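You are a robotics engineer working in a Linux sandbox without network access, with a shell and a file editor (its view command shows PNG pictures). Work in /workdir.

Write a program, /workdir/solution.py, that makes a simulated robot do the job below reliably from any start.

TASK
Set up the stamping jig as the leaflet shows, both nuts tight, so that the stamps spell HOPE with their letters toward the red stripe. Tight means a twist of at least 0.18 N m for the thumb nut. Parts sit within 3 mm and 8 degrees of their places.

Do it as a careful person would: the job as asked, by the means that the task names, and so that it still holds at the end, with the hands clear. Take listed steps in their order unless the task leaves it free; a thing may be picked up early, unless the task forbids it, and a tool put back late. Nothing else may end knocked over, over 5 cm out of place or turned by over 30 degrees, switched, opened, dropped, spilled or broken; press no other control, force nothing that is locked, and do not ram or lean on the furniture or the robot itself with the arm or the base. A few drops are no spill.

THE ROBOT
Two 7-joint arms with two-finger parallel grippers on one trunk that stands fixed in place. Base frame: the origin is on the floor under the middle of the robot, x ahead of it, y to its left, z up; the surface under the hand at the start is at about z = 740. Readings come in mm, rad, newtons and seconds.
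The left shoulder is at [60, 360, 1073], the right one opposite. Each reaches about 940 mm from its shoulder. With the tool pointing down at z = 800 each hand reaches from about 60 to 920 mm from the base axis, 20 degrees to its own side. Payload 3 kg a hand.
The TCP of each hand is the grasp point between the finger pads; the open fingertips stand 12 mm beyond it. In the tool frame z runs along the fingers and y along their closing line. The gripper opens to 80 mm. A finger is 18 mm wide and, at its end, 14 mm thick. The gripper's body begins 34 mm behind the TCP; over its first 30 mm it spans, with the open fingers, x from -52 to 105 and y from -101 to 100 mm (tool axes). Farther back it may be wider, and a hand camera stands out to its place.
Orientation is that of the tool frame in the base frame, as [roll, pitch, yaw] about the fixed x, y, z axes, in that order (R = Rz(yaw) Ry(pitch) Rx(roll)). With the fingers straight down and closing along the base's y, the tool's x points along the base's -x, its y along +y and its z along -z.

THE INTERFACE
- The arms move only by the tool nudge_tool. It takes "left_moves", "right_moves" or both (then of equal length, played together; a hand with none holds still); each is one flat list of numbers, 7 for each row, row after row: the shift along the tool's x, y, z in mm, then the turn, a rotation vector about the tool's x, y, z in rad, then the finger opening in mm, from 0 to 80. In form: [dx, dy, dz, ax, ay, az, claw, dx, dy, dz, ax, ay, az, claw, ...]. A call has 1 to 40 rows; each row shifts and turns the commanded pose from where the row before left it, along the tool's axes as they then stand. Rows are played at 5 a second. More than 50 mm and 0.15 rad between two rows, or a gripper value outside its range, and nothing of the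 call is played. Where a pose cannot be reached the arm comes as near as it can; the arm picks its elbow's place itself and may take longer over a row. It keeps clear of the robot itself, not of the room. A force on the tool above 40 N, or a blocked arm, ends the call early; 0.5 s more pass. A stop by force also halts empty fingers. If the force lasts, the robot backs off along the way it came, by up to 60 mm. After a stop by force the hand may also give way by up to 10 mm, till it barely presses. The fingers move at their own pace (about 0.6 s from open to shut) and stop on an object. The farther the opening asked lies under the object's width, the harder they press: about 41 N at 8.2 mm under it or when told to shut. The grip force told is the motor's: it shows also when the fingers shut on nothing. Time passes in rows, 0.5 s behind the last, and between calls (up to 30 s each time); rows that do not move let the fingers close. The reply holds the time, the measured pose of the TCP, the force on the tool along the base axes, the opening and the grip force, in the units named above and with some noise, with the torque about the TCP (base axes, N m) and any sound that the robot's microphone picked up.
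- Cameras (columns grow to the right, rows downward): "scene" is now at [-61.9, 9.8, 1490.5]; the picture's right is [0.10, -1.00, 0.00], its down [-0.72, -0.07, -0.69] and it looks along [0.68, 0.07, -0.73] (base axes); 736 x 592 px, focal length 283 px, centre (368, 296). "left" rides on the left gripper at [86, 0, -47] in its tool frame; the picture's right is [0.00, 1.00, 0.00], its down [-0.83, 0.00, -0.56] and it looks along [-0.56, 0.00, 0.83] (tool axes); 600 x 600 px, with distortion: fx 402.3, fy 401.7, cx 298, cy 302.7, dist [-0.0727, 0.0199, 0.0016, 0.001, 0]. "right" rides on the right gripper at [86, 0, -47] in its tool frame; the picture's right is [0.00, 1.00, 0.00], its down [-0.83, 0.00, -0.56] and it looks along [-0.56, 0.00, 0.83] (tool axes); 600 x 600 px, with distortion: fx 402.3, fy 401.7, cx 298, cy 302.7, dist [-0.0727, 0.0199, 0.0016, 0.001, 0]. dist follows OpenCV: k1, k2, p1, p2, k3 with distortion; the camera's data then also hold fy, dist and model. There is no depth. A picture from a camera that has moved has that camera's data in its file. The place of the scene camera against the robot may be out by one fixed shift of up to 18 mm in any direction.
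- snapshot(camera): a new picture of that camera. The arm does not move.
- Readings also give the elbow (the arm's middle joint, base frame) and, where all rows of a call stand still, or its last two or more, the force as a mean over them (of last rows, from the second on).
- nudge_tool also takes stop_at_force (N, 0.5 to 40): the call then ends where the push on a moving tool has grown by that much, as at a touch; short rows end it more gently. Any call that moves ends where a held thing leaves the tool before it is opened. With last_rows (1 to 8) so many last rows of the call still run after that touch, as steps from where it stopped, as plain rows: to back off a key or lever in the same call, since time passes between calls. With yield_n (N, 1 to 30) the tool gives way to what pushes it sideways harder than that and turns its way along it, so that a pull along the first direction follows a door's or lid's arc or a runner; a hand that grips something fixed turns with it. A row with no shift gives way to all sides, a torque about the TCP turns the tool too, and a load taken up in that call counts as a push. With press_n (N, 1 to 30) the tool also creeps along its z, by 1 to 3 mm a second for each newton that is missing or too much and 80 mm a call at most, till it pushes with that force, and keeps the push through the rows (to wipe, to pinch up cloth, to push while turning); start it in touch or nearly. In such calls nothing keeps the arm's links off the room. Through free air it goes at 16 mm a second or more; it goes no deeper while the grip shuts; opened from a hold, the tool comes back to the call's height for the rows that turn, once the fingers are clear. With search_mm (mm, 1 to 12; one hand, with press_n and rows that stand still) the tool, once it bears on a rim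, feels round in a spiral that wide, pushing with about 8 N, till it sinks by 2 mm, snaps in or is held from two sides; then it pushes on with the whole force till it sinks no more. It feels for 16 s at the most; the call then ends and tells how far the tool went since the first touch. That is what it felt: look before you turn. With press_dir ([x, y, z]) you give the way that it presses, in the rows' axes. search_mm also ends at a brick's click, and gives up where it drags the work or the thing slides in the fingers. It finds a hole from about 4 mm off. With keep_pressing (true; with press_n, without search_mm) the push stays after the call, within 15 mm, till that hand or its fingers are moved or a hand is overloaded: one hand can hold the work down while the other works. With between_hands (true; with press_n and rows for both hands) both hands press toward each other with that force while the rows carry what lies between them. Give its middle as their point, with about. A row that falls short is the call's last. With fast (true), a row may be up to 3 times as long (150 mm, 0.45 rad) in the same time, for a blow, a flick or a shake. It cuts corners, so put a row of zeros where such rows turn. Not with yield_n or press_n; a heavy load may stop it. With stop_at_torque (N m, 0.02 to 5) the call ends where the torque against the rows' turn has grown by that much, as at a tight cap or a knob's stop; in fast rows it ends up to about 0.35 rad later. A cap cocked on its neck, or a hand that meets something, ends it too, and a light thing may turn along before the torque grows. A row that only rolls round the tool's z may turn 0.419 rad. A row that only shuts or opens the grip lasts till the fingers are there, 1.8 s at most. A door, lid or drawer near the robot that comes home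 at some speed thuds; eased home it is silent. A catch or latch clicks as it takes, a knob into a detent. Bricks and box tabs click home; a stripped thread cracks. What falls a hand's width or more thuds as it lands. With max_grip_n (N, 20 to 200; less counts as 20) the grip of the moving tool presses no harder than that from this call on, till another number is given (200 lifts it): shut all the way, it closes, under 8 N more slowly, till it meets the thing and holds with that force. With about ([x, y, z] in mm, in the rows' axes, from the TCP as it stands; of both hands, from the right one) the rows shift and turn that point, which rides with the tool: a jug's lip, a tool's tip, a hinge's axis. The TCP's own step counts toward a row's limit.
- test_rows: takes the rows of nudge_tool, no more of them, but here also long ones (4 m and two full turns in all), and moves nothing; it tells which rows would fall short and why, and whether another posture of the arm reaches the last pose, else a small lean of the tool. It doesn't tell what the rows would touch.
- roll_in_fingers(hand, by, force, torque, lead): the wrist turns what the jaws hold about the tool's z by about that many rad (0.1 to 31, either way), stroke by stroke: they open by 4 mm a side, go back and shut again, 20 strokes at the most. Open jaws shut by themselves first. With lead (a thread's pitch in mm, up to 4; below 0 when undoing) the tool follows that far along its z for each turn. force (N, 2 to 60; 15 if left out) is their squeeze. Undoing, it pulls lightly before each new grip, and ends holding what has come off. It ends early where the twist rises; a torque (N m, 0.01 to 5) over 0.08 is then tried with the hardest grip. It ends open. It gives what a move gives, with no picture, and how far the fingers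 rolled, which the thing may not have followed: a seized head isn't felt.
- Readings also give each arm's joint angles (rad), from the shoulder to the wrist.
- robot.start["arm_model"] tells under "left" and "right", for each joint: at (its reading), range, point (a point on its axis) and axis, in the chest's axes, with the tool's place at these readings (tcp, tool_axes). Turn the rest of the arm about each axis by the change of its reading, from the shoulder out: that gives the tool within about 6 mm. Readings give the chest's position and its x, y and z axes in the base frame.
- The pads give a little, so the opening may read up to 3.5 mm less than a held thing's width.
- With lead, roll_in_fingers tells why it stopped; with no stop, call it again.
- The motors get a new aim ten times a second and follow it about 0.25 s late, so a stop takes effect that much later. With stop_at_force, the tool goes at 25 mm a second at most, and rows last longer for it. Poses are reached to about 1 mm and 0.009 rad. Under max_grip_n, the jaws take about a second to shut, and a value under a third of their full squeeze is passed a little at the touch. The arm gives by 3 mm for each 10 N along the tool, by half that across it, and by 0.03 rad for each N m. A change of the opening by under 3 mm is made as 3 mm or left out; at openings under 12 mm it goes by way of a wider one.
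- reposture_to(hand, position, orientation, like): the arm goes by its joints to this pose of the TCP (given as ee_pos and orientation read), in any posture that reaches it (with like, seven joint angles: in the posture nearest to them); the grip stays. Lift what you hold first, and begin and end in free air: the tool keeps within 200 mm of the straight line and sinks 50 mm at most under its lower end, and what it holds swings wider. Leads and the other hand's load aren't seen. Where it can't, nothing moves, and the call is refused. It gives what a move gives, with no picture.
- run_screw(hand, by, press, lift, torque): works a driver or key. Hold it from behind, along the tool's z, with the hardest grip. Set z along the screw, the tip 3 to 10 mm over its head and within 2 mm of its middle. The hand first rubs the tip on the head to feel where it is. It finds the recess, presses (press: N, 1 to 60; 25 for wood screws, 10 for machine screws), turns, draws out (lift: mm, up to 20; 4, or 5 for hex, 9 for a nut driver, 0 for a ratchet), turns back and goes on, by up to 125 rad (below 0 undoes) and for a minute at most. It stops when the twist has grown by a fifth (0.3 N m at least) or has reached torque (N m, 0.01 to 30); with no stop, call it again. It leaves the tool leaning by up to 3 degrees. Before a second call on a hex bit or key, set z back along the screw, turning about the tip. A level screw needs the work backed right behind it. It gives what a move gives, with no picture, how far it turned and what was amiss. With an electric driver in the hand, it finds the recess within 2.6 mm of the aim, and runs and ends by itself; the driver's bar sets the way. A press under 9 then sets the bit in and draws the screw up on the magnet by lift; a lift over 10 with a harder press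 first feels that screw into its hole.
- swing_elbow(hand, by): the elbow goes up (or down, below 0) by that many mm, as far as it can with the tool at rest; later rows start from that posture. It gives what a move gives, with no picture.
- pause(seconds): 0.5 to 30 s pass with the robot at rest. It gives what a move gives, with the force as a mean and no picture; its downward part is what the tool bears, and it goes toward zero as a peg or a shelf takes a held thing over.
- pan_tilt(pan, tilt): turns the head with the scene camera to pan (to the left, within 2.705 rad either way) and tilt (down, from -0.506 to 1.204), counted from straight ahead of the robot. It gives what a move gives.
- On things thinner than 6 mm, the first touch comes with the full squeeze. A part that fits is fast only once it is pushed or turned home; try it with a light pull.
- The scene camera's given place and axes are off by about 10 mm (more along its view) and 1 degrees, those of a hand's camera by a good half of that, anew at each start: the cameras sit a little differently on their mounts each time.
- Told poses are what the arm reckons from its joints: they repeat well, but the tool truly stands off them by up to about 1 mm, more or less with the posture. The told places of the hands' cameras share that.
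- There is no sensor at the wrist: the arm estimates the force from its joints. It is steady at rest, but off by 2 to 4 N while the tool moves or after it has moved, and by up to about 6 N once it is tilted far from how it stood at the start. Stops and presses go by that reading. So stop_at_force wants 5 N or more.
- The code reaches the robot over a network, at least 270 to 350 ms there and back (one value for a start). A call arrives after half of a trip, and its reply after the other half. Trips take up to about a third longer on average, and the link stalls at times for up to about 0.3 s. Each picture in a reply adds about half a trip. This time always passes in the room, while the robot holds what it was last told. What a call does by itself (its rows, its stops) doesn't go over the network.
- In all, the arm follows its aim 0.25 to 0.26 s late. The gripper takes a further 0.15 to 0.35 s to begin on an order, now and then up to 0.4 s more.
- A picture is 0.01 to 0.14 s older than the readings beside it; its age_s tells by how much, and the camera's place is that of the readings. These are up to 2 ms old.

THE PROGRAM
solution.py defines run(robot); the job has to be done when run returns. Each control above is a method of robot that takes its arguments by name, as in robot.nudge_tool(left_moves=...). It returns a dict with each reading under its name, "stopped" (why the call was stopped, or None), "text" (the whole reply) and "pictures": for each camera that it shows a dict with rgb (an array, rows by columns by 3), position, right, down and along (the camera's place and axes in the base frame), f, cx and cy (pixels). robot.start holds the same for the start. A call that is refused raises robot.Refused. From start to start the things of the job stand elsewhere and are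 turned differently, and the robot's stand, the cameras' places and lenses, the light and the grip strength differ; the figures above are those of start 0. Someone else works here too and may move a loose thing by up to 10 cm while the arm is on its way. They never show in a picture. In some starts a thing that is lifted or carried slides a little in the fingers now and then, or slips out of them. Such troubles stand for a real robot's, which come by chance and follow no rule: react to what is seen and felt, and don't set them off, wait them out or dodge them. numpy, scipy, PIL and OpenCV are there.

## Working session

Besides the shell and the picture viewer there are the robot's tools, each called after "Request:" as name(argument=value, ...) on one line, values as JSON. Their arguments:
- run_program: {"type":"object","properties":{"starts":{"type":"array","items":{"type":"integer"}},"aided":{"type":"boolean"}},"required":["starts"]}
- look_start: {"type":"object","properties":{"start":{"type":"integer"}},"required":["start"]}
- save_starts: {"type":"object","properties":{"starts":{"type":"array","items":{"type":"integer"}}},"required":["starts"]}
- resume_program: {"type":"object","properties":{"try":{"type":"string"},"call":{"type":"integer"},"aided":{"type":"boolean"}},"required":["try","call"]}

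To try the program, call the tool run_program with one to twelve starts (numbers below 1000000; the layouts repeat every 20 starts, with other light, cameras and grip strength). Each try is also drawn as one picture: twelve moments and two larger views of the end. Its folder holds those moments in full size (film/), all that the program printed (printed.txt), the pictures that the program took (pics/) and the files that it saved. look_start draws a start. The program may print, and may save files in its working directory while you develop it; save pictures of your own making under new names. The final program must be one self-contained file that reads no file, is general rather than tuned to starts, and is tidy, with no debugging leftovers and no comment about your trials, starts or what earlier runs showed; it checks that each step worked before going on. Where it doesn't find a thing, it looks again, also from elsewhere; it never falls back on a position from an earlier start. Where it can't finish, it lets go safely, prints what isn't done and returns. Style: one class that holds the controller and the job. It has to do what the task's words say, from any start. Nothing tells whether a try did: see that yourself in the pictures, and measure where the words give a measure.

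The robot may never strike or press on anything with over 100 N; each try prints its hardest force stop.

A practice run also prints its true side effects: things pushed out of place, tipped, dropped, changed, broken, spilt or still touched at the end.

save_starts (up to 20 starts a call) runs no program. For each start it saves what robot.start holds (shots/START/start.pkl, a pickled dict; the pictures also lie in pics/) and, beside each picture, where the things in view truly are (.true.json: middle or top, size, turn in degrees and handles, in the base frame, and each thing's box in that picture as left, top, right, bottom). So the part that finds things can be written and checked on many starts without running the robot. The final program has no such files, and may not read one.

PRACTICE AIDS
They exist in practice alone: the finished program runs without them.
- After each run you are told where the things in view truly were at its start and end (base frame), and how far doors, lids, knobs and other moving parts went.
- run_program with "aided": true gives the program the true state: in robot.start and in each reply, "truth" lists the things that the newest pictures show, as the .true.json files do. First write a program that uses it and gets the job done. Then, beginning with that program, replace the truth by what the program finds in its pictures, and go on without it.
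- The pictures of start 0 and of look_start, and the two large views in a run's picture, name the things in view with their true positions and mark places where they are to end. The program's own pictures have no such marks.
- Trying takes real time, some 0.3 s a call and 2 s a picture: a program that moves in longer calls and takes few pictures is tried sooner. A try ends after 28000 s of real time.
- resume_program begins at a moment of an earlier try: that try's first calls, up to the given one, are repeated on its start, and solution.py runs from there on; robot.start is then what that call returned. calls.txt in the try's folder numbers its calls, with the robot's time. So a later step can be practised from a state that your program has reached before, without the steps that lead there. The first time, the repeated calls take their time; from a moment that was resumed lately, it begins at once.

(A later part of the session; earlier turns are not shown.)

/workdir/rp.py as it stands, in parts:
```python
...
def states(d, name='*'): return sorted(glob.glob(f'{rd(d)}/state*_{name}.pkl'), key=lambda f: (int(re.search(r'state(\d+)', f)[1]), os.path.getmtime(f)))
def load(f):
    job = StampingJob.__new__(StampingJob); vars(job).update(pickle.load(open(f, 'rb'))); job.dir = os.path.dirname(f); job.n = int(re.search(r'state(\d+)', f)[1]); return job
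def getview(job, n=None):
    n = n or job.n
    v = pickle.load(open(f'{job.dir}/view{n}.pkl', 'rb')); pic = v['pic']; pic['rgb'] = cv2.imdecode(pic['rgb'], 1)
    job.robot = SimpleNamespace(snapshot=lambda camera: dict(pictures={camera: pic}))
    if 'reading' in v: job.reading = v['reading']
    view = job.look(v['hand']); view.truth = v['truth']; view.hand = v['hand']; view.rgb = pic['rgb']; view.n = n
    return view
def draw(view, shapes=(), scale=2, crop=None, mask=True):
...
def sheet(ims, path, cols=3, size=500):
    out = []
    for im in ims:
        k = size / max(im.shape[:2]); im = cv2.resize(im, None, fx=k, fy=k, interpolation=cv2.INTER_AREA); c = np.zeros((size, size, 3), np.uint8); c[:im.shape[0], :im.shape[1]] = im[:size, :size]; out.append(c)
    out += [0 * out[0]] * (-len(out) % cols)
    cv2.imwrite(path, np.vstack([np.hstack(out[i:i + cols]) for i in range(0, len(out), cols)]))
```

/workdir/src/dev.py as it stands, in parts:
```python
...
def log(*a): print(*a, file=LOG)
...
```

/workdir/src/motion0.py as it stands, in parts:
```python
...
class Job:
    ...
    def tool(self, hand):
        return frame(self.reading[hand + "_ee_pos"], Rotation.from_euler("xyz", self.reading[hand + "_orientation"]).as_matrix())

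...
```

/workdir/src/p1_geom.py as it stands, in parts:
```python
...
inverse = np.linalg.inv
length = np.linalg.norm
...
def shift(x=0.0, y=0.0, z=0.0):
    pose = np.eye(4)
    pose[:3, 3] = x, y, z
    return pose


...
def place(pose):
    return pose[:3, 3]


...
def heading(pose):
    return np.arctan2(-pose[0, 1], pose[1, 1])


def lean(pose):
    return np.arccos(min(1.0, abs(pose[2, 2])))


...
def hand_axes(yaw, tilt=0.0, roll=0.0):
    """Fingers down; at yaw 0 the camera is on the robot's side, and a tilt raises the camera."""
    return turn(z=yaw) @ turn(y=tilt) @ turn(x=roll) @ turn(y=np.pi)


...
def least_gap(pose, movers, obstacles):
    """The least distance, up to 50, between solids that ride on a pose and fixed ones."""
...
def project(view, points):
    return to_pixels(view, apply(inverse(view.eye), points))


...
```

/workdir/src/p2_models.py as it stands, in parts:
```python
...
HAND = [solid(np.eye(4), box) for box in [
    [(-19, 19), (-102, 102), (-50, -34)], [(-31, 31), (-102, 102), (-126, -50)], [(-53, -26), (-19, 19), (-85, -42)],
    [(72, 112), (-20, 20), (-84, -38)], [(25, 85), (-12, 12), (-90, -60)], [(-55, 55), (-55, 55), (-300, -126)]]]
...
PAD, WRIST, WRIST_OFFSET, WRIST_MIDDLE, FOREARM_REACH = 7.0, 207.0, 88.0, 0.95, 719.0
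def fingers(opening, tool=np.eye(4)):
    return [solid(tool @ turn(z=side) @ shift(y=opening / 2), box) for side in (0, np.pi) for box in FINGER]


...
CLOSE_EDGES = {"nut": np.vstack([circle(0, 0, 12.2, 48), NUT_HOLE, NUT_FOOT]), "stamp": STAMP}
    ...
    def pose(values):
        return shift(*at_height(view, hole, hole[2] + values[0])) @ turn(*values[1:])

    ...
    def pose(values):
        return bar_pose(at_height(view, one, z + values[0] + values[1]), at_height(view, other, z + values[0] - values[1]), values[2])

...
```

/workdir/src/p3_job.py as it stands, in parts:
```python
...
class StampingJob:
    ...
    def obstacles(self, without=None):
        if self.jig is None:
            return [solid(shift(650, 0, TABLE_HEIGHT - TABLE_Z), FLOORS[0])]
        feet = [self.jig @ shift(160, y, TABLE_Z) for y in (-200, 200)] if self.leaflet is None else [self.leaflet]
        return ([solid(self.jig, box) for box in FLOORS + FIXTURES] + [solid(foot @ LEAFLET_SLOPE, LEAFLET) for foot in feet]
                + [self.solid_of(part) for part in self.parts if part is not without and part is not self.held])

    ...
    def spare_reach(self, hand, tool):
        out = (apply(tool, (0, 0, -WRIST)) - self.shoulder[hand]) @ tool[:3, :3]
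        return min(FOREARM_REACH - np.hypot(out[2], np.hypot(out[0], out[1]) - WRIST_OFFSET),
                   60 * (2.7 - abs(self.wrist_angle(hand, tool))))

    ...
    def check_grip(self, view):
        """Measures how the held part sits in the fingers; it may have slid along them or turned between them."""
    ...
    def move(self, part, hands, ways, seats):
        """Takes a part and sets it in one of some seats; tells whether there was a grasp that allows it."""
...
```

View /workdir/runs/022_start38/film.png

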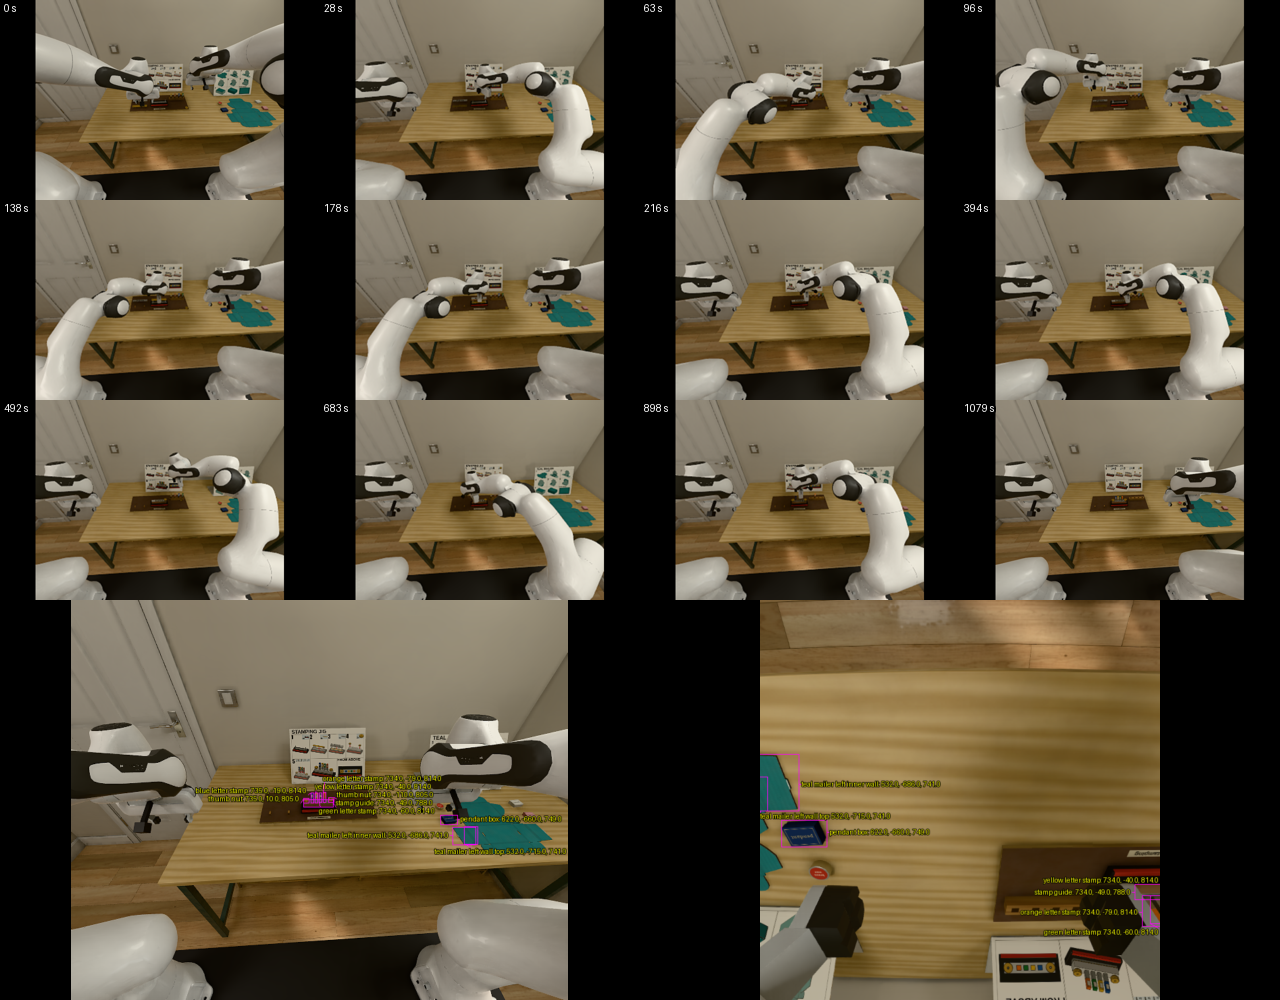

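```bash
cd /workdir && cat > lg.sh <<'EOF'
# compact log: lg.sh run from-call to-call
awk -v a=$2 -v b=$3 '{ if (match($0,/^ *#[0-9]+/)) { s=$1; n=substr(s,2)+0 } else if (match($0,/#[0-9]+$/)) n=substr($0,RSTART+1)+0; if (n>=a && n<=b) print }' /workdir/runs/$1/log.txt | grep -v "^ *> \(check_grip\|follow_jig\|settle\|lower_to\|measure\|attempt\|release\|need\|choose_grasp\|move(\|confirm\)" | sed 's/  */ /g; s/ nudge//; s/ rows/ r/; s/cpu[0-9.]*//; s/{.stopped in row.*//; s/, /,/g; s/: the force on the tool changed by as.*/ TOUCH/; s/stopped in row/row/; s/ (\(left\|right\) hand)//; s/{.stop_at_force.: 6}/saf/; s/ lean0.0//g; s/ yaw-\?0.0>/>/g; s/ T\[[^]]*\]//; s/ t[0-9.]* / /; s/ q7 [-0-9.]*//' | grep -v "^ \?< \(settle\|release\|pick\|insert\|attempt\|need\|move\|confirm\|mount_[a-z]*\) *\(True\|False\)\? *$" | if [ -z "$CALLS" ]; then grep -v "^ #"; else cat; fi | cut -c1-${W:-200}
EOF
sh lg.sh 022_start38 283 361
```

```text
 < follow_jig <[734.5 -50.4 748.9] yaw-0.1> found 0.63 
 < measure True 0.77 stampP<[ -0.5 -10.3 101.3] yaw1.4> ERR[-0.1 -0.7 0.2] tilt0 yaw-90.0 
 > mount_stamp() #284
 < choose_grasp plan[r <[-0. -0. -6.] yaw90.0> o26 m11.5] 
 > pick(stampE<[ 64.1 -165.1 72. ] yaw-0.8>,plan[r <[-0. -0. -6.] yaw90.0> o26 m11.5]) #284
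 < measure True 0.99 stampE<[ 67.2 -166. 72.1] yaw0.5> ERR[-0.6 -1.5 0. ] tilt0 yaw-90.0 
 < lower_to 0.07 
 ! pick: the stamp slipped out of the fingers
 ! move: the stamp slipped out of the fingers
 ! mount_stamp: the stamp slipped out of the fingers
 > mount_stamp() #292
 > find_stamp(E) #292
 < follow_jig <[734.4 -50.2 748.9] yaw-0.4> found 0.63 
 > find_label(stampE<[ 65. -165. 72.]>) #299
 < measure True 0.81 stampE<[ 67. -165.8 71.9] yaw177.8> ERR[-0.8 -0.5 -0.2] tilt0 yaw-90.0 
 < find_label True 
 < find_stamp stampE<[ 67. -165.8 71.9] yaw177.8>0.81 
 > mount_stamp() #303
 < choose_grasp 
 < choose_grasp plan[r <[-0. 0. -6.] yaw-90.0> o26 m11.5] 
 > pick(stampE<[ 67. -165.8 71.9] yaw177.8>,plan[r <[-0. 0. -6.] yaw-90.0> o26 m11.5]) #303
 < measure True 0.92 stampE<[ 68.1 -166.2 72.1] yaw179.9> ERR[ 0.3 -0.9 -0. ] tilt0 yaw-90.0 
 < lower_to 0.82 
 ! pick: the stamp slipped out of the fingers
 ! move: the stamp slipped out of the fingers
 ! mount_stamp: the stamp slipped out of the fingers
 > mount_stamp() #310
 > find_stamp(E) #310
 < follow_jig <[734.4 -50.1 748.9] yaw-0.4> found 0.62 
 > find_label(stampE<[ 65. -165. 72.]>) #317
 < measure True 0.72 stampE<[ 67.4 -164.8 72. ] yaw179.8> ERR[-1.3 -0.3 -0.1] tilt0 yaw-87.0 
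 < find_label True 
 < find_stamp stampE<[ 67.4 -164.8 72. ] yaw179.8>0.72 
 > mount_stamp() #321
 < choose_grasp plan[r <[ 0. 3.4 -6.9] yaw90.0 lean28.6> o26 m5.3] 
 > pick(stampE<[ 67.4 -164.8 72. ] yaw179.8>,plan[r <[ 0. 3.4 -6.9] yaw90.0 lean28.6> o26 m5.3]) #321
 < measure True 0.80 stampE<[ 68. -164.3 71.9] yaw-178.2> ERR[-0.7 0.1 -0.2] tilt0 yaw-87.0 
 < lower_to 0.26 
 < check_grip grip [ 8.03 -0.58 -4.21] pitch 28.8 roll 0.1 found 0.91 at <[ 67.6 -163.9 118.1] yaw-177.8 lean0.2> ERR[-0.2 0.5 1. ] tilt0 yaw-89.0 
 > insert(<[ 0. -30. 101.3]>) #331
 < check_grip grip [ 7.81 -0.24 -4.21] pitch 28.8 roll 0.1 found 0.87 at <[ -0.9 -28.6 134.8] yaw-0.4 lean0.2> ERR[-0.7 -0.8 0.7] tilt0 yaw89.0 
 < follow_jig <[734.2 -50.1 748.9]> found 0.55 
 < lower_to 3.47 
 < follow_jig <[734.2 -50.6 748.9] yaw-0.4> found 0.70 
 < measure True 1.00 stampE<[ -0.3 -29.5 101.3] yaw0.6> ERR[-0.3 -1.1 0.2] tilt0 yaw90.0 
 > inspect() #339
 < follow_jig <[736.2 -50.2 748.9] yaw0.1> found 0.63 
 < measure True 0.79 stampO<[ -3. 10.1 101.3] yaw0.9> ERR[-0.8 -0.1 0.2] tilt0 yaw-90.0 
 ! confirm: the stamp has not stayed in its seat
 ! inspect: the stamp has not stayed in its seat
 > mount_stamp() #342
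 > find_stamp(O) #342
 < follow_jig <[736.4 -50.1 748.9] yaw0.1> found 0.61 
 > find_label(stampO<[ 0. 10. 101.3]>) #354
 < measure True 0.79 stampO<[ -2.6 9.6 101.2] yaw0.2> ERR[-0.3 -0.5 0.1] tilt0 yaw-90.0 
 < find_label True 
 < find_stamp 
 > inspect() #358
 < follow_jig <[736.1 -50.3 748.9] yaw0.1> found 0.62 
 < measure True 0.66 stampH<[ -2.4 30.5 101.2] yaw0.2> ERR[-1.4 -0.8 0.1] tilt0 yaw-90.0 
 < measure True 0.61 stampP<[ -2.9 -9.7 101.3] yaw-0.6> ERR[-0.8 -0. 0.2] tilt0 yaw-90.0 
 < measure True 0.91 stampE<[ -2.7 -29.5 101.2] yaw0.5> ERR[-0.5 -0.8 0.1] tilt0 yaw90.0 
 < measure True 0.80 stampO<[ -2.7 10.1 101.2] yaw0.4> ERR[-0.7 -0.2 0.1] tilt0 yaw-90.0 
letters (('H','O','P','E'),np.float32(0.69795007))
 < inspect 
```

```bash
cd /workdir && grep -h -B3 "! pick: .*slipped\|! insert: .*slipped" runs/022_*/log.txt | grep "^ *#" | sed 's/  */ /g; s/ T\[[^]]*\]//; s/ q7 [-0-9.]*//; s/{.stopped in row.*//' | cut -c1-210; cat > t16.py <<'EOF'
from rp import *
job=load(states('022_start38','attempt')[-1]); 
ims=[]
for n in (300,302,316,318,320,360):
    try: v=getview(job,n)
    except Exception as e: print(n,'none'); continue
    ims.append(draw(v,[],1,mask=False))
print(job.colours)
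sheet(ims,'v/a.png',3,500)
EOF
ls runs/022_start38/view3[0-2]* runs/022_start38/view3[56]* | sed 's/.*view//' | tr '\n' ' '; python t16.py
```

```text
 #92 t218.7 nudge r rows7 p[613.4, 96.1, 855.4] F[-1.6, -2.6, 0.5] w0.0/28.2 stopped in row 4 (right hand): the held thing left the tool; the comma 
 #224 t699.1 nudge r rows16 p[643.9, -98.5, 857.3] F[0.8, 0.5, 1.8] w0.0/27.8 stopped in row 4 (right hand): the held thing left the tool; the comma {'heard': 'thud'} 
 #288 t1015.2 nudge r rows3 p[701.8, -156.0, 815.2] F[-0.8, 1.5, 1.3] w12.1/36.7 
 #289 t1017.5 nudge r rows6 {'stop_at_force': 15} p[702.2, -155.9, 840.4] F[0.5, -0.1, 0.1] w0.0/27.5 stopped in row 6 (right hand): the held thing left the tool; the comma 
 #48 t127.2 nudge l rows3 p[661.5, 240.9, 766.2] F[1.3, 0.1, 1.2] w25.0/32.9 
 #49 t129.2 nudge l rows6 {'stop_at_force': 15} p[661.1, 241.1, 791.4] F[0.4, -1.0, -0.3] w25.0/33.2 
 #50 t130.6 nudge l rows2 p[661.6, 241.2, 811.7] F[-0.2, -1.3, 1.0] w0.0/25.2 stopped in row 2 (left hand): the held thing left the tool; the comman 
 #71 t199.3 nudge l rows3 p[660.5, 239.5, 765.4] F[-0.3, -0.6, 1.1] w25.2/32.8 
 #72 t201.6 nudge l rows6 {'stop_at_force': 15} p[661.2, 240.3, 790.5] F[0.4, -0.1, -0.1] w0.0/25.5 stopped in row 6 (left hand): the held thing left the tool; the comman 
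 #392 t1171.6 nudge r rows2 p[689.8, 109.3, 833.0] F[-1.0, 0.8, 0.7] w24.2/33.1 
 #393 t1172.9 nudge r rows2 p[689.7, 110.4, 833.2] F[-0.5, 0.2, 0.4] w0.0/25.5 stopped in row 2 (right hand): the held thing left the tool; the comma 
 #72 t161.9 nudge l rows3 p[781.7, 290.0, 767.2] F[0.4, -1.0, -1.0] w26.0/45.4 
 #73 t164.0 nudge l rows6 {'stop_at_force': 15} p[781.9, 290.4, 792.4] F[0.5, -0.3, -3.8] w26.0/45.7 
 #74 t165.2 nudge l rows2 p[781.4, 290.3, 812.1] F[1.2, -1.2, -1.4] w0.0/34.7 stopped in row 2 (left hand): the held thing left the tool; the comman 
 #238 t964.3 nudge r rows13 p[565.8, -25.3, 886.3] F[-1.7, 0.6, -1.0] w0.0/16.2 stopped in row 3 (right hand): the held thing left the tool; the comma 
 #262 t1021.9 nudge r rows38 p[610.9, -82.1, 869.5] F[-2.5, 2.5, 0.5] w0.0/16.5 stopped in row 26 (right hand): the held thing left the tool; the comm 
 #291 t919.6 nudge r rows3 p[801.5, -217.0, 815.7] F[1.7, -1.0, -0.3] w11.6/34.4 
 #292 t921.5 nudge r rows6 {'stop_at_force': 15} p[801.5, -216.7, 840.4] F[-0.4, -1.4, -1.1] w0.0/26.4 stopped in row 6 (right hand): the held thing left the tool; the comma 
 #309 t966.7 nudge r rows3 p[801.8, -216.8, 815.7] F[1.7, -1.6, -1.3] w11.6/34.6 
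 #310 t968.9 nudge r rows6 {'stop_at_force': 15} p[801.9, -217.0, 840.4] F[-0.5, -0.7, -1.7] w0.0/23.9 stopped in row 6 (right hand): the held thing left the tool; the comma 
30.pkl 301.pkl 303.pkl 306.pkl 313.pkl 315.pkl 317.pkl 319.pkl 32.pkl 321.pkl 324.pkl 350.pkl 352.pkl 354.pkl 356.pkl 358.pkl 36.pkl 360.pkl 300 none
302 none
316 none
318 none
320 none
{'O': array([0.81, 0.57, 0.02], dtype=float32), 'E': array([0.9 , 0.41, 0.03], dtype=float32), 'H': array([0.15, 0.5 , 0.82], dtype=float32), 'P': array([0.28, 0.9 , 0.26], dtype=float32)}
```

```bash
cd /workdir && cat > t16.py <<'EOF'
from rp import *
job=load(states('022_start38','attempt')[-1]); 
ims=[]
for n in (301,303,360):
    v=getview(job,n)
    ims.append(draw(v,[],1,mask=False))
sheet(ims,'v/a.png',3,600)
EOF
python t16.py
```

```text
(no output)
```

View /workdir/v/a.png

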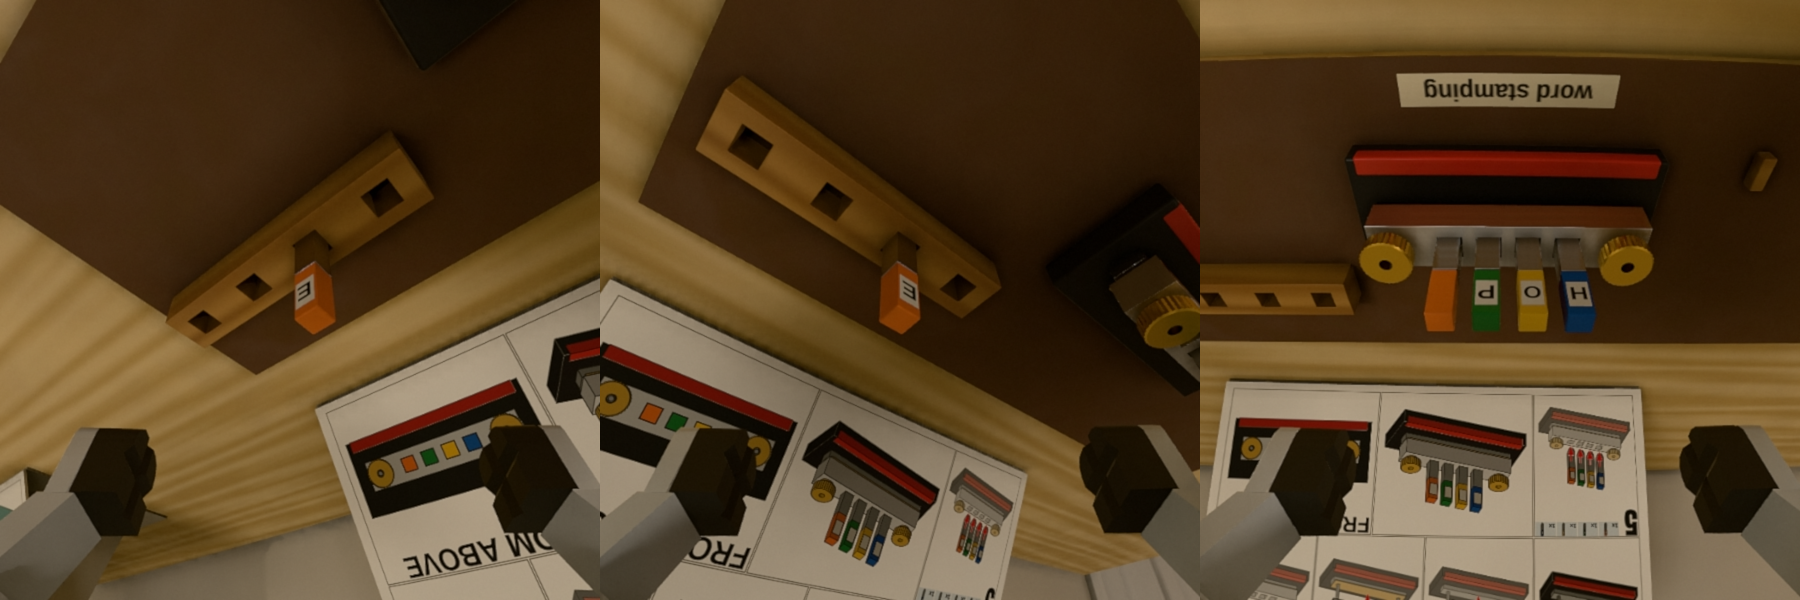

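```bash
cd /workdir && cat > t17.py <<'EOF'
import pickle,glob,re,numpy as np
for d in sorted(glob.glob('runs/022_*')):
    fs=sorted(glob.glob(d+'/view*.pkl'),key=lambda f:int(re.search(r'view(\d+)',f)[1])); last={}; out=[]
    for f in fs:
        for t in pickle.load(open(f,'rb'))['truth']:
            if t['name'] in('stamping jig','brown job board') or 'rack' in t['name']:
                c=np.array([*t['centre'][:2],t['yaw']]); k=t['name'].split()[-1]
                if k not in last or abs(c-last[k]).max()>0.9: out.append(f"{k}#{re.search(r'view(\d+)',f)[1]}{c.round(1).tolist()}"); last[k]=c
    print(d[-2:],' '.join(out).replace(', ',','))
EOF
python t17.py | cut -c1-400
```

```text
20 jig#3[637.0,50.0,-90.0] board#3[667.0,50.0,-90.0]
24 jig#3[637.0,50.0,-90.0] board#3[667.0,50.0,-90.0] jig#140[636.0,50.0,-91.0] jig#256[636.0,50.0,-90.0] jig#264[636.0,50.0,-91.0] jig#271[635.0,50.0,-90.0]
28 jig#3[737.0,50.0,-90.0] board#3[767.0,50.0,-90.0] jig#121[738.0,50.0,-89.0] jig#126[739.0,51.0,-89.0] board#126[767.0,51.0,-90.0] jig#134[740.0,51.0,-90.0] jig#147[740.0,51.0,-89.0] jig#151[739.0,50.0,-90.0]
29 jig#3[687.0,0.0,-90.0] board#3[717.0,0.0,-90.0]
30 jig#3[687.0,50.0,-90.0] board#3[717.0,50.0,-90.0] jig#162[688.0,50.0,-90.0] jig#175[687.0,50.0,-90.0] jig#187[687.0,50.0,-91.0] jig#431[686.0,50.0,-91.0] jig#443[685.0,50.0,-90.0]
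31 jig#3[737.0,100.0,-90.0] board#3[767.0,100.0,-90.0] jig#220[736.0,100.0,-90.0] jig#226[737.0,100.0,-90.0]
32 jig#3[687.0,100.0,-90.0] board#3[717.0,100.0,-90.0] jig#136[687.0,100.0,-91.0] jig#184[686.0,100.0,-90.0]
33 jig#3[687.0,50.0,-90.0] board#3[717.0,50.0,-90.0] jig#141[686.0,50.0,-91.0] jig#157[687.0,50.0,-91.0]
35 jig#3[587.0,100.0,-90.0] board#3[617.0,100.0,-90.0] jig#127[587.0,100.0,-91.0] jig#138[586.0,100.0,-91.0] jig#199[585.0,100.0,-90.0]
36 jig#3[587.0,100.0,-90.0] board#3[617.0,100.0,-90.0] jig#164[587.0,99.0,-90.0] jig#208[586.0,99.0,-90.0] jig#212[587.0,99.0,-90.0] jig#218[586.0,100.0,-90.0]
38 jig#3[737.0,-50.0,-90.0] board#3[767.0,-50.0,-90.0] jig#126[736.0,-50.0,-91.0] jig#132[737.0,-50.0,-91.0] jig#191[735.0,-50.0,-90.0] jig#269[735.0,-50.0,-91.0]
39 jig#3[587.0,0.0,-90.0] board#3[617.0,0.0,-90.0] jig#126[587.0,-1.0,-90.0] jig#131[586.0,-1.0,-91.0] jig#136[587.0,-1.0,-91.0] jig#143[587.0,-1.0,-90.0] jig#209[586.0,-1.0,-90.0] jig#213[587.0,-1.0,-90.0]
```

```bash
cd /workdir && for a in "022_start20 30 100" "022_start29 30 104" "022_start39 138 160"; do echo "== $a"; W=230 sh lg.sh $a | grep -v "follow_jig\|lower_to\|check_grip.*found 0.[89]\|check_grip.*found 1\|! move\|! mount\|> insert\|choose_grasp plan"; done
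```

```text
== 022_start20 30 100
 < calibrate <[636.8 49.9 748.9] yaw0.1> found 0.78 
 > find_loose((view19,view21,view23,view38,view40,view42)) #42
 < find_loose plate<[-71.5 38.2 51.2] yaw1.7 lean19.5>0.69 guide<[-67. 50.4 20. ] yaw2.4>1.00 plate<[-24.6 190.3 10.8] yaw179.9>1.00 nut<[ 129.7 -252.2 14.1]>0.76 nut<[ 11.8 -272.4 13. ]>0.85 
 < prepare 
 > mount_bar(plate) #42
 < need (plate<[-24.6 190.3 10.8] yaw179.9>,plate<[-71.5 38.2 51.2] yaw1.7 lean19.5>) 
 > pick(plate<[-24.6 190.3 10.8] yaw179.9>,plan[l <[-0. -0. 6.] yaw90.0> o40 m11.5]) #42
 < measure True 1.00 plate<[-24.4 190.4 11.1] yaw179.9> ERR[ 0.1 0.2 -0.8] tilt0 yaw-90.0 
 < measure True 0.88 plate<[-0. -0.1 29.4] yaw180.0> ERR[ 0.2 0.4 -0.5] tilt0 yaw-90.0 
 > mount_bar(guide) #67
 < need (guide<[-67. 50.4 20. ] yaw2.4>) 
 < choose_grasp 
 > move_aside(guide<[-67. 50.4 20. ] yaw2.4>,(.,.),.) #67
 < choose_grasp 
 > mount_bar(guide) #67
 > find_loose((view70,view72,view74,view77,view79,view81)) #81
 < find_loose guide<[-66.5 50.3 20. ] yaw2.4>1.00 nut<[ 130.5 -252.5 13.8]>0.74 nut<[ 12.5 -272.5 12.9]>0.87 
 < need (guide<[-66.5 50.3 20. ] yaw2.4>) 
 > pick(guide<[-66.5 50.3 20. ] yaw2.4>,plan[r <[ 0. 30.7 -2. ] yaw90.0 lean5.4> o32 m7.5]) #81
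 < measure True 0.98 guide<[-66.2 50.8 19.7] yaw2.4> ERR[ 0. 0.5 -0.5] tilt0 yaw-88.0 
 ! insert: the guide slipped out of the fingers
 > mount_bar(guide) #92
== 022_start29 30 104
 < calibrate <[686.9 -0.2 748.9]> found 0.98 
 > find_loose((view19,view21,view23,view38,view40,view42)) #42
 < find_loose plate<[-25.1 190.1 11.3] yaw180.0>0.96 guide<[ 44.8 190.2 20.5] yaw180.0>1.00 nut<[-68.3 150.2 14.6]>0.85 nut<[ 137. -190.8 13.8]>0.80 
 < prepare 
 > mount_bar(plate) #42
 < need (plate<[-25.1 190.1 11.3] yaw180.0>) 
 > pick(plate<[-25.1 190.1 11.3] yaw180.0>,plan[l <[-0. -0. 6.] yaw90.0> o40 m11.5]) #42
 < measure True 1.00 plate<[-24.7 190.4 11.3] yaw180.0> ERR[ 0. 0. -0.5] tilt0 yaw-90.0 
 < measure True 0.87 plate<[ 0.2 -0.2 29.2] yaw-179.8> ERR[-0.7 -0.8 -0.6] tilt0 yaw-90.0 
 > mount_bar(guide) #60
 < need (guide<[ 44.8 190.2 20.5] yaw180.0>) 
 > pick(guide<[ 44.8 190.2 20.5] yaw180.0>,plan[l <[-0. -0. -2.] yaw90.0> o40 m11.5]) #60
 < measure True 0.98 guide<[ 44. 190.6 20. ] yaw-179.8> ERR[-0.1 -0.2 -0.1] tilt0 yaw-90.0 
 < check_grip grip [-1.11 0.03 -2.18] pitch 0.1 roll -0.0 found 0.77 at <[ 43.8 189.6 64.4] yaw-179.6 lean0.4> ERR[ 0.6 -1.2 -0.8] tilt0 yaw-90.0 
 < measure True 0.93 guide<[-0. 0. 49.3] yaw180.0> ERR[-0.4 -1.1 0.2] tilt0 yaw-90.0 
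 > start_nut() #84
 < need (nut<[-68.3 150.2 14.6]>,nut<[ 137. -190.8 13.8]>) 
 > pick(nut<[-68.3 150.2 14.6]>,plan[r <[ 0. -0. 1.5] yaw149.0> o40 m11.5]) #84
 < measure False 0.08 nut<[-68.3 150.2 14.6]> ERR[-40.6 -67.9 0.5] tilt0 yaw151.0 
 ! pick: the nut is not where it was
 ! start_nut: the nut is not where it was
 > start_nut() #89
 < need (nut<[ 137. -190.8 13.8]>) 
 < choose_grasp 
 < choose_grasp 
 > move_aside(nut<[ 137. -190.8 13.8]>,(.),.) #89
 > pick(nut<[ 137. -190.8 13.8]>,plan[r <[-0.3 -4.3 4.8] yaw51.2 lean28.0> o40 m5.1]) #89
 < measure True 0.84 nut<[ 137.3 -189.8 13.9]> ERR[ 0. 1.1 -0.2] tilt0 yaw-160.0 
 ! check_grip: the nut is not seen well in the fingers
 ! pick: the nut is not seen well in the fingers
 ! start_nut: the nut is not seen well in the fingers
 > put_back() #97
 ! put_back: the nut was put back
 > start_nut() #102
== 022_start39 138 160
 < tighten 0.84 nut<[ 0. -60. 63.3]> ERR[ 0.9 -0.4 0.1] tilt0 yaw-149.0 
 > start_nut() #143
 < need (nut<[ -93. -236.5 6.5] yaw3.1 lean34.4>) 
 > move_aside(nut<[ -93. -236.5 6.5] yaw3.1 lean34.4>,(.),.) #143
 > pick(nut<[ -93. -236.5 6.5] yaw3.1 lean34.4>,plan[r <[1.6 0.7 5.8] yaw23.2 lean10.5> o40 m11.0]) #143
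 < measure False 0.45 nut<[ -93. -236.5 6.5] yaw3.1 lean34.4> ERR[-1.8 -2. 0.5] tilt19 yaw83.0 
 ! pick: the nut is not where it was
 ! start_nut: the nut is not where it was
 > start_nut() #146
```

```bash
cd /workdir && CALLS=1 sh lg.sh 022_start29 90 102 | grep "#\|lower"; cat > t16.py <<'EOF'
from rp import *
ims=[]
f=[f for f in states('022_start29','check_grip') if 90<int(re.search(r'state(\d+)',f)[1])<100][0]
job=load(f); v=getview(job); print([ (t['centre'],t['tilt'],t['yaw']) for t in v.truth if 'nut' in t['name']], place(v.tool@job.held.grip))
ims.append(draw(v,[(CLOSE_EDGES['nut'],v.tool@job.held.grip)],2,mask=False)[600:1200,300:900])
f=[f for f in states('022_start29','measure') if 89<int(re.search(r'state(\d+)',f)[1])<96][0]
job=load(f); v=getview(job); ims.append(draw(v,[],1,mask=False))
job=load(states('022_start29','find_loose')[-1])
for n in range(job.n,job.n-20,-1):
    if os.path.exists(f'{job.dir}/view{n}.pkl'):
        v=getview(job,n); t=[t for t in v.truth if 'nut' in t['name'] and t['centre'][0]>800]
        if t and len(ims)<6:
            p=project(v,np.array(t[0]['centre'],float)[None])[0].astype(int); print(n,t[0]['centre'],t[0]['tilt'],p); ims.append(draw(v,[],1,mask=False)[max(0,p[1]-100):p[1]+100,max(0,p[0]-100):p[0]+100])
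sheet(ims,'v/a.png',3,420)
EOF
python t16.py
```

```text
 #90 r r22 p[822.0,-197.3,813.1] F[-0.2,0.1,-0.4] w40.0/0.0 
 #92 r r3 p[823.7,-194.9,787.4] F[1.2,-1.3,-0.5] w40.0/0.0 
 #93 r r5 saf p[823.9,-195.1,767.8] F[1.0,0.2,0.1] w40.0/0.1 
 < lower_to 0.20 
 #94 r r3 p[823.9,-195.1,767.8] F[1.1,0.2,0.1] w26.3/39.0 
 #95 r r6 {'stop_at_force': 15} p[824.0,-195.0,792.3] F[0.7,1.0,-2.8] w26.3/38.8 
 #96 r r2 p[824.0,-195.1,812.1] F[1.2,-0.1,-1.3] w26.3/38.8 
 > put_back() #97
 #98 r r6 p[821.3,-193.5,798.8] F[1.1,0.8,-1.6] w26.3/39.3 
 #99 r r30 saf p[822.1,-193.3,790.7] F[0.6,0.0,1.2] w26.3/39.6 row 7 TOUCH
 #100 r r26 saf p[822.1,-193.5,791.0] F[0.9,0.8,2.9] w26.3/38.9 row 4 TOUCH
 < lower_to 51.11 
 #101 r r3 p[821.9,-193.7,790.9] F[1.3,0.9,2.1] w36.4/0.1 
 #102 r r3 p[821.1,-193.9,835.1] F[0.5,0.3,-1.0] w36.4/0.1 
 > start_nut() #102
[([659.0, 217.0, 756.0], 0, 151.0), ([823.0, -191.0, 801.0], 1, -160.0)] [ 824.43 -191.2   807.21]
676 [841.0, -194.0, 753.0] 90 [-197  218]
674 [841.0, -194.0, 753.0] 90 [ 78 -58]
672 [841.0, -194.0, 753.0] 90 [255 373]
670 [841.0, -194.0, 753.0] 90 [320 145]
```

View /workdir/v/a.png

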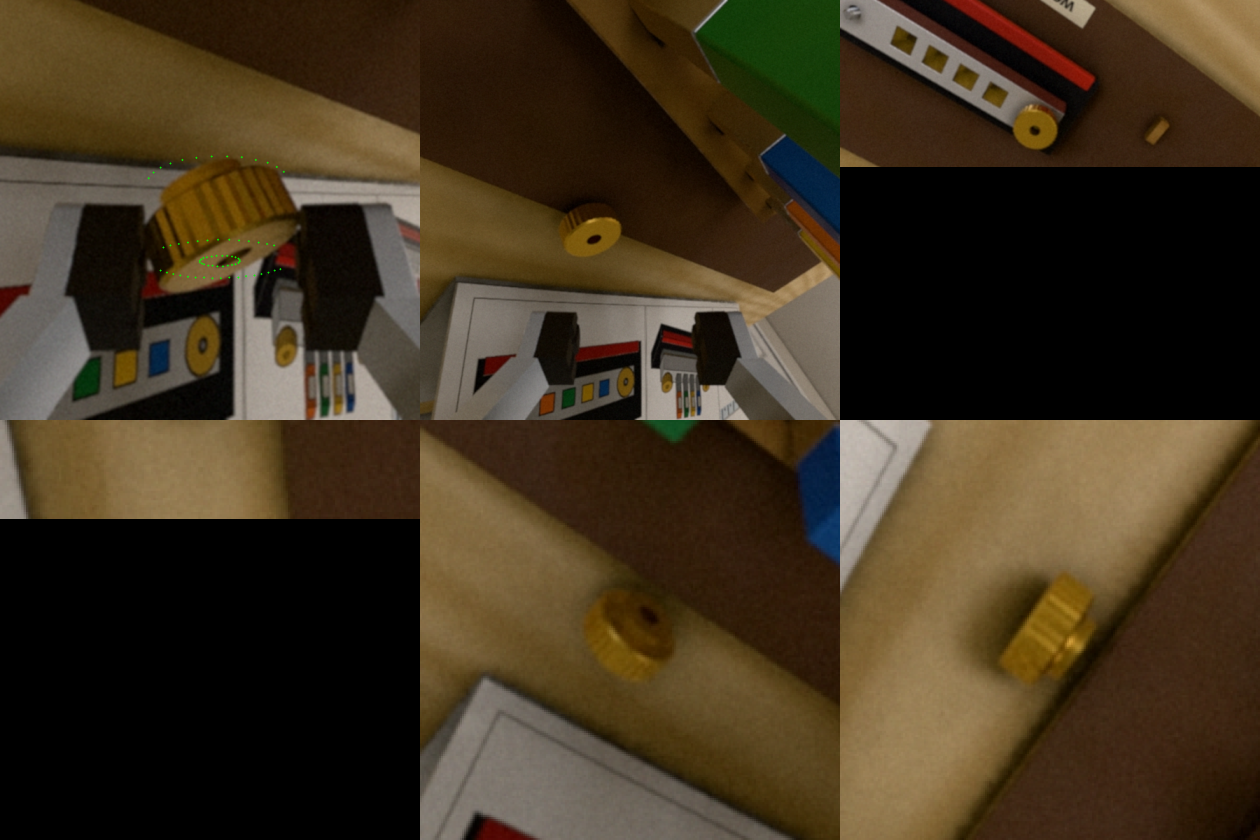

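```bash
cd /workdir && cat > t16.py <<'EOF'
from rp import *
ims=[]
for d in ('022_start24','022_start30','022_start36','022_start38'):
    seen=set()
    for f in states(d,'check_grip'):
        job=load(f)
        if job.held.kind!='nut': continue
        key=tuple(place(job.held.pose).round())
        if key in seen: continue
        seen.add(key); v=getview(job)
        try: job.check_grip(v)
        except RuntimeError: pass
        im=draw(v,[(CLOSE_EDGES['nut'],v.tool@job.held.grip)],2,mask=False)[760:1060,450:750].copy()
        t=min([t for t in v.truth if 'nut' in t['name']],key=lambda t:length(place(v.tool)-t['centre']))
        cv2.putText(im,f"{d[-2:]}#{job.n} {job.held.found:.2f} t{t['tilt']}/{np.degrees(lean(v.tool@job.held.grip)):.0f}",(5,20),0,.6,(255,255,255),2); ims.append(im)
sheet(ims[:15],'v/a.png',5,290)
EOF
python t16.py
```

```text
(no output)
```

View /workdir/v/a.png

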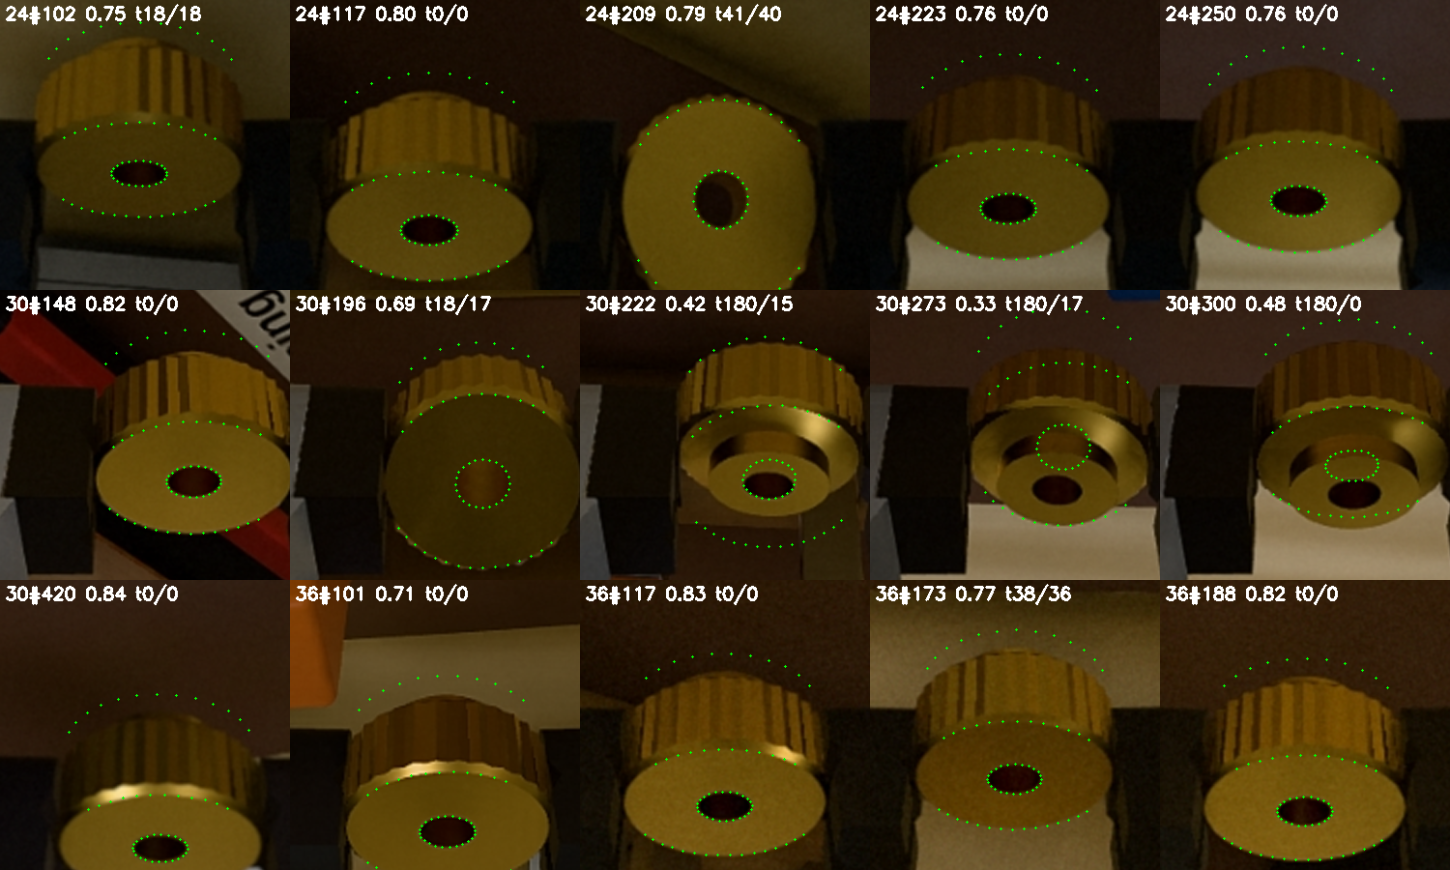

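```bash
cd /workdir && export OMP_NUM_THREADS=1 OPENBLAS_NUM_THREADS=1; sh lg.sh 022_start28 155 175 | grep "find_loose\|need"; sh lg.sh 022_start35 236 276 | grep "find_stamp\|pick(\|insert\|check_grip\|measure"; cat > t18.py <<'EOF'
from rp import *
from scipy.optimize import differential_evolution as de
job=load([f for f in states('022_start28','attempt') if '/state172' in f or '/state171' in f or '/state173' in f][0]); 
job=load(states('022_start28','attempt')[-4]); job2=load(states('022_start28','pick')[0])
nut=[p for p in job2.parts if p.kind=='nut' and p.pose[0,3]>100][0]; print(place(nut.pose),np.degrees(lean(nut.pose)),nut.pose[:3,2],place(inverse(job.jig)@job.leaflet),np.degrees(heading(job.leaflet)))
job.parts=[p for p in job.parts if p.seated or p.kind=='stamp']; obs=job.obstacles(); P=job.jig@nut.pose
def f(x,hand,say=False):
    yaw,tilt,roll,h,aside,lat=x
    t=P@shift(0,0,h)@hand_axes(yaw,tilt,roll)@shift(aside,lat,-PAD)
    sp=job.spare_reach(hand,t); 
    if sp<-10 and not say: return 40-sp
    b=[least_gap(t,[s],obs) for s in HAND]; fg=least_gap(t,fingers(34+2*abs(lat)),obs)
    if say: print(np.degrees(x[:3]).round(),x[3:].round(1),'world yaw',round(np.degrees(heading(t))),'lean',round(np.degrees(lean(t))),'spare',round(sp,1),'body',np.round(b,1),'fing',round(fg,1))
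    return -min(sp,min(b),fg*4+2)
for yr in [(-3.2,-2.4),(-2.4,-1.2),(-1.2,0),(0,1.2),(1.2,2.4),(2.4,3.2)]:
    r=de(f,[yr,(-1.3,1.3),(-.6,.6),(-6,0),(-6,6),(-.01,.01)],args=('right',),maxiter=40,popsize=12,seed=1,polish=False); f(r.x,'right',True)
EOF
timeout 560 python t18.py
```

```text
 < need (nut<[ 152.2 -189.8 7. ] yaw0.2 lean16.5>) 
 > find_loose((view162,view164,view166,view169,view171,view173)) #173
 < find_loose nut<[ 149.4 -189.4 7.3] yaw-0.1 lean16.1>0.80 
 < need (nut<[ 149.4 -189.4 7.3] yaw-0.1 lean16.1>) 
 < check_grip grip [0.07 0.54 4.77] pitch -0.3 roll 0.1 found 0.75 at <[ 67.3 -123.3 107.4] yaw-0.1 lean0.3> ERR[-0.2 0.4 -1.1] tilt0 yaw-91.0 
 > insert(<[ 0. 10. 101.3]>) #237
 ! insert: the stamp slipped out of the fingers
 > find_stamp(O) #238
 < find_stamp stampE<[ 64.7 -165.8 72.1] yaw0.4>0.61 stampP<[ 64.2 -244.7 72.1] yaw-0.1>0.62 stampO<[ -45.6 -120.2 4.7] yaw103.0 lean89.3>0.91 
 > pick(stampO<[ -45.6 -120.2 4.7] yaw103.0 lean89.3>,plan[r <[-0. 11.4 -6. ] yaw-90.0 lean50.3> o25 m6.9]) #251
 < measure True 1.00 stampO<[ -45.8 -120.3 4.8] yaw96.9 lean87.9> ERR[-0.2 1.1 -0.4] tilt90 yaw-92.0 
 < check_grip grip [-10.75 0.7 5.31] pitch -50.3 roll -0.1 found 0.91 at <[ -45.5 -120.3 50.8] yaw97.1 lean88.0> ERR[0. 1. 0.5] tilt90 yaw-92.0 
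 > insert(<[ 65. -205. 72.] yaw90.0>) #261
 ! insert: the stamp slipped out of the fingers
 > find_stamp(O) #262
 < find_stamp stampE<[ 64.7 -165.8 72.1] yaw0.4>0.61 stampP<[ 64.2 -244.7 72.1] yaw-0.1>0.62 stampO<[ 47.3 -126.7 5.9] yaw56.7 lean89.8>0.93 
 > find_stamp(O) #275
[ 152.18 -189.83    7.05] 16.532222156830603 [0.28 0.   0.96] [199.03  -1.17  -9.  ] 5.252205437269383
[-182.   40.  -10.] [-0.4  5.9  0. ] world yaw -178 lean 25 spare 4.7 body [26.5 24.1  3.3  3.4 38.2 29.8] fing 5.6
[-137.   35.   11.] [-0.5  5.8 -0. ] world yaw -143 lean 22 spare -5.2 body [-3.8 -5.3 15.2  3.8 37.8 39.1] fing 1.0
[ -0. -36.  -0.] [-0.6  4.6  0. ] world yaw 0 lean 20 spare 0.7 body [36.2 19.1 50.  -4.7 -3.  39.6] fing -0.2
[  2. -37.  -2.] [-0.  5.  0.] world yaw 1 lean 20 spare 1.4 body [35.  17.1 50.  -4.7 -4.2 39.2] fing -0.7
[135.  17. -33.] [-2.5  5.9 -0. ] world yaw 140 lean 22 spare -2.2 body [ -7.8 -12.2  12.   34.1  50.   33. ] fing -4.1
[172.  38. -20.] [-0.1  5.8 -0. ] world yaw -180 lean 28 spare 7.4 body [14.9 20.   3.5  3.5 38.2 24.1] fing 1.8
```

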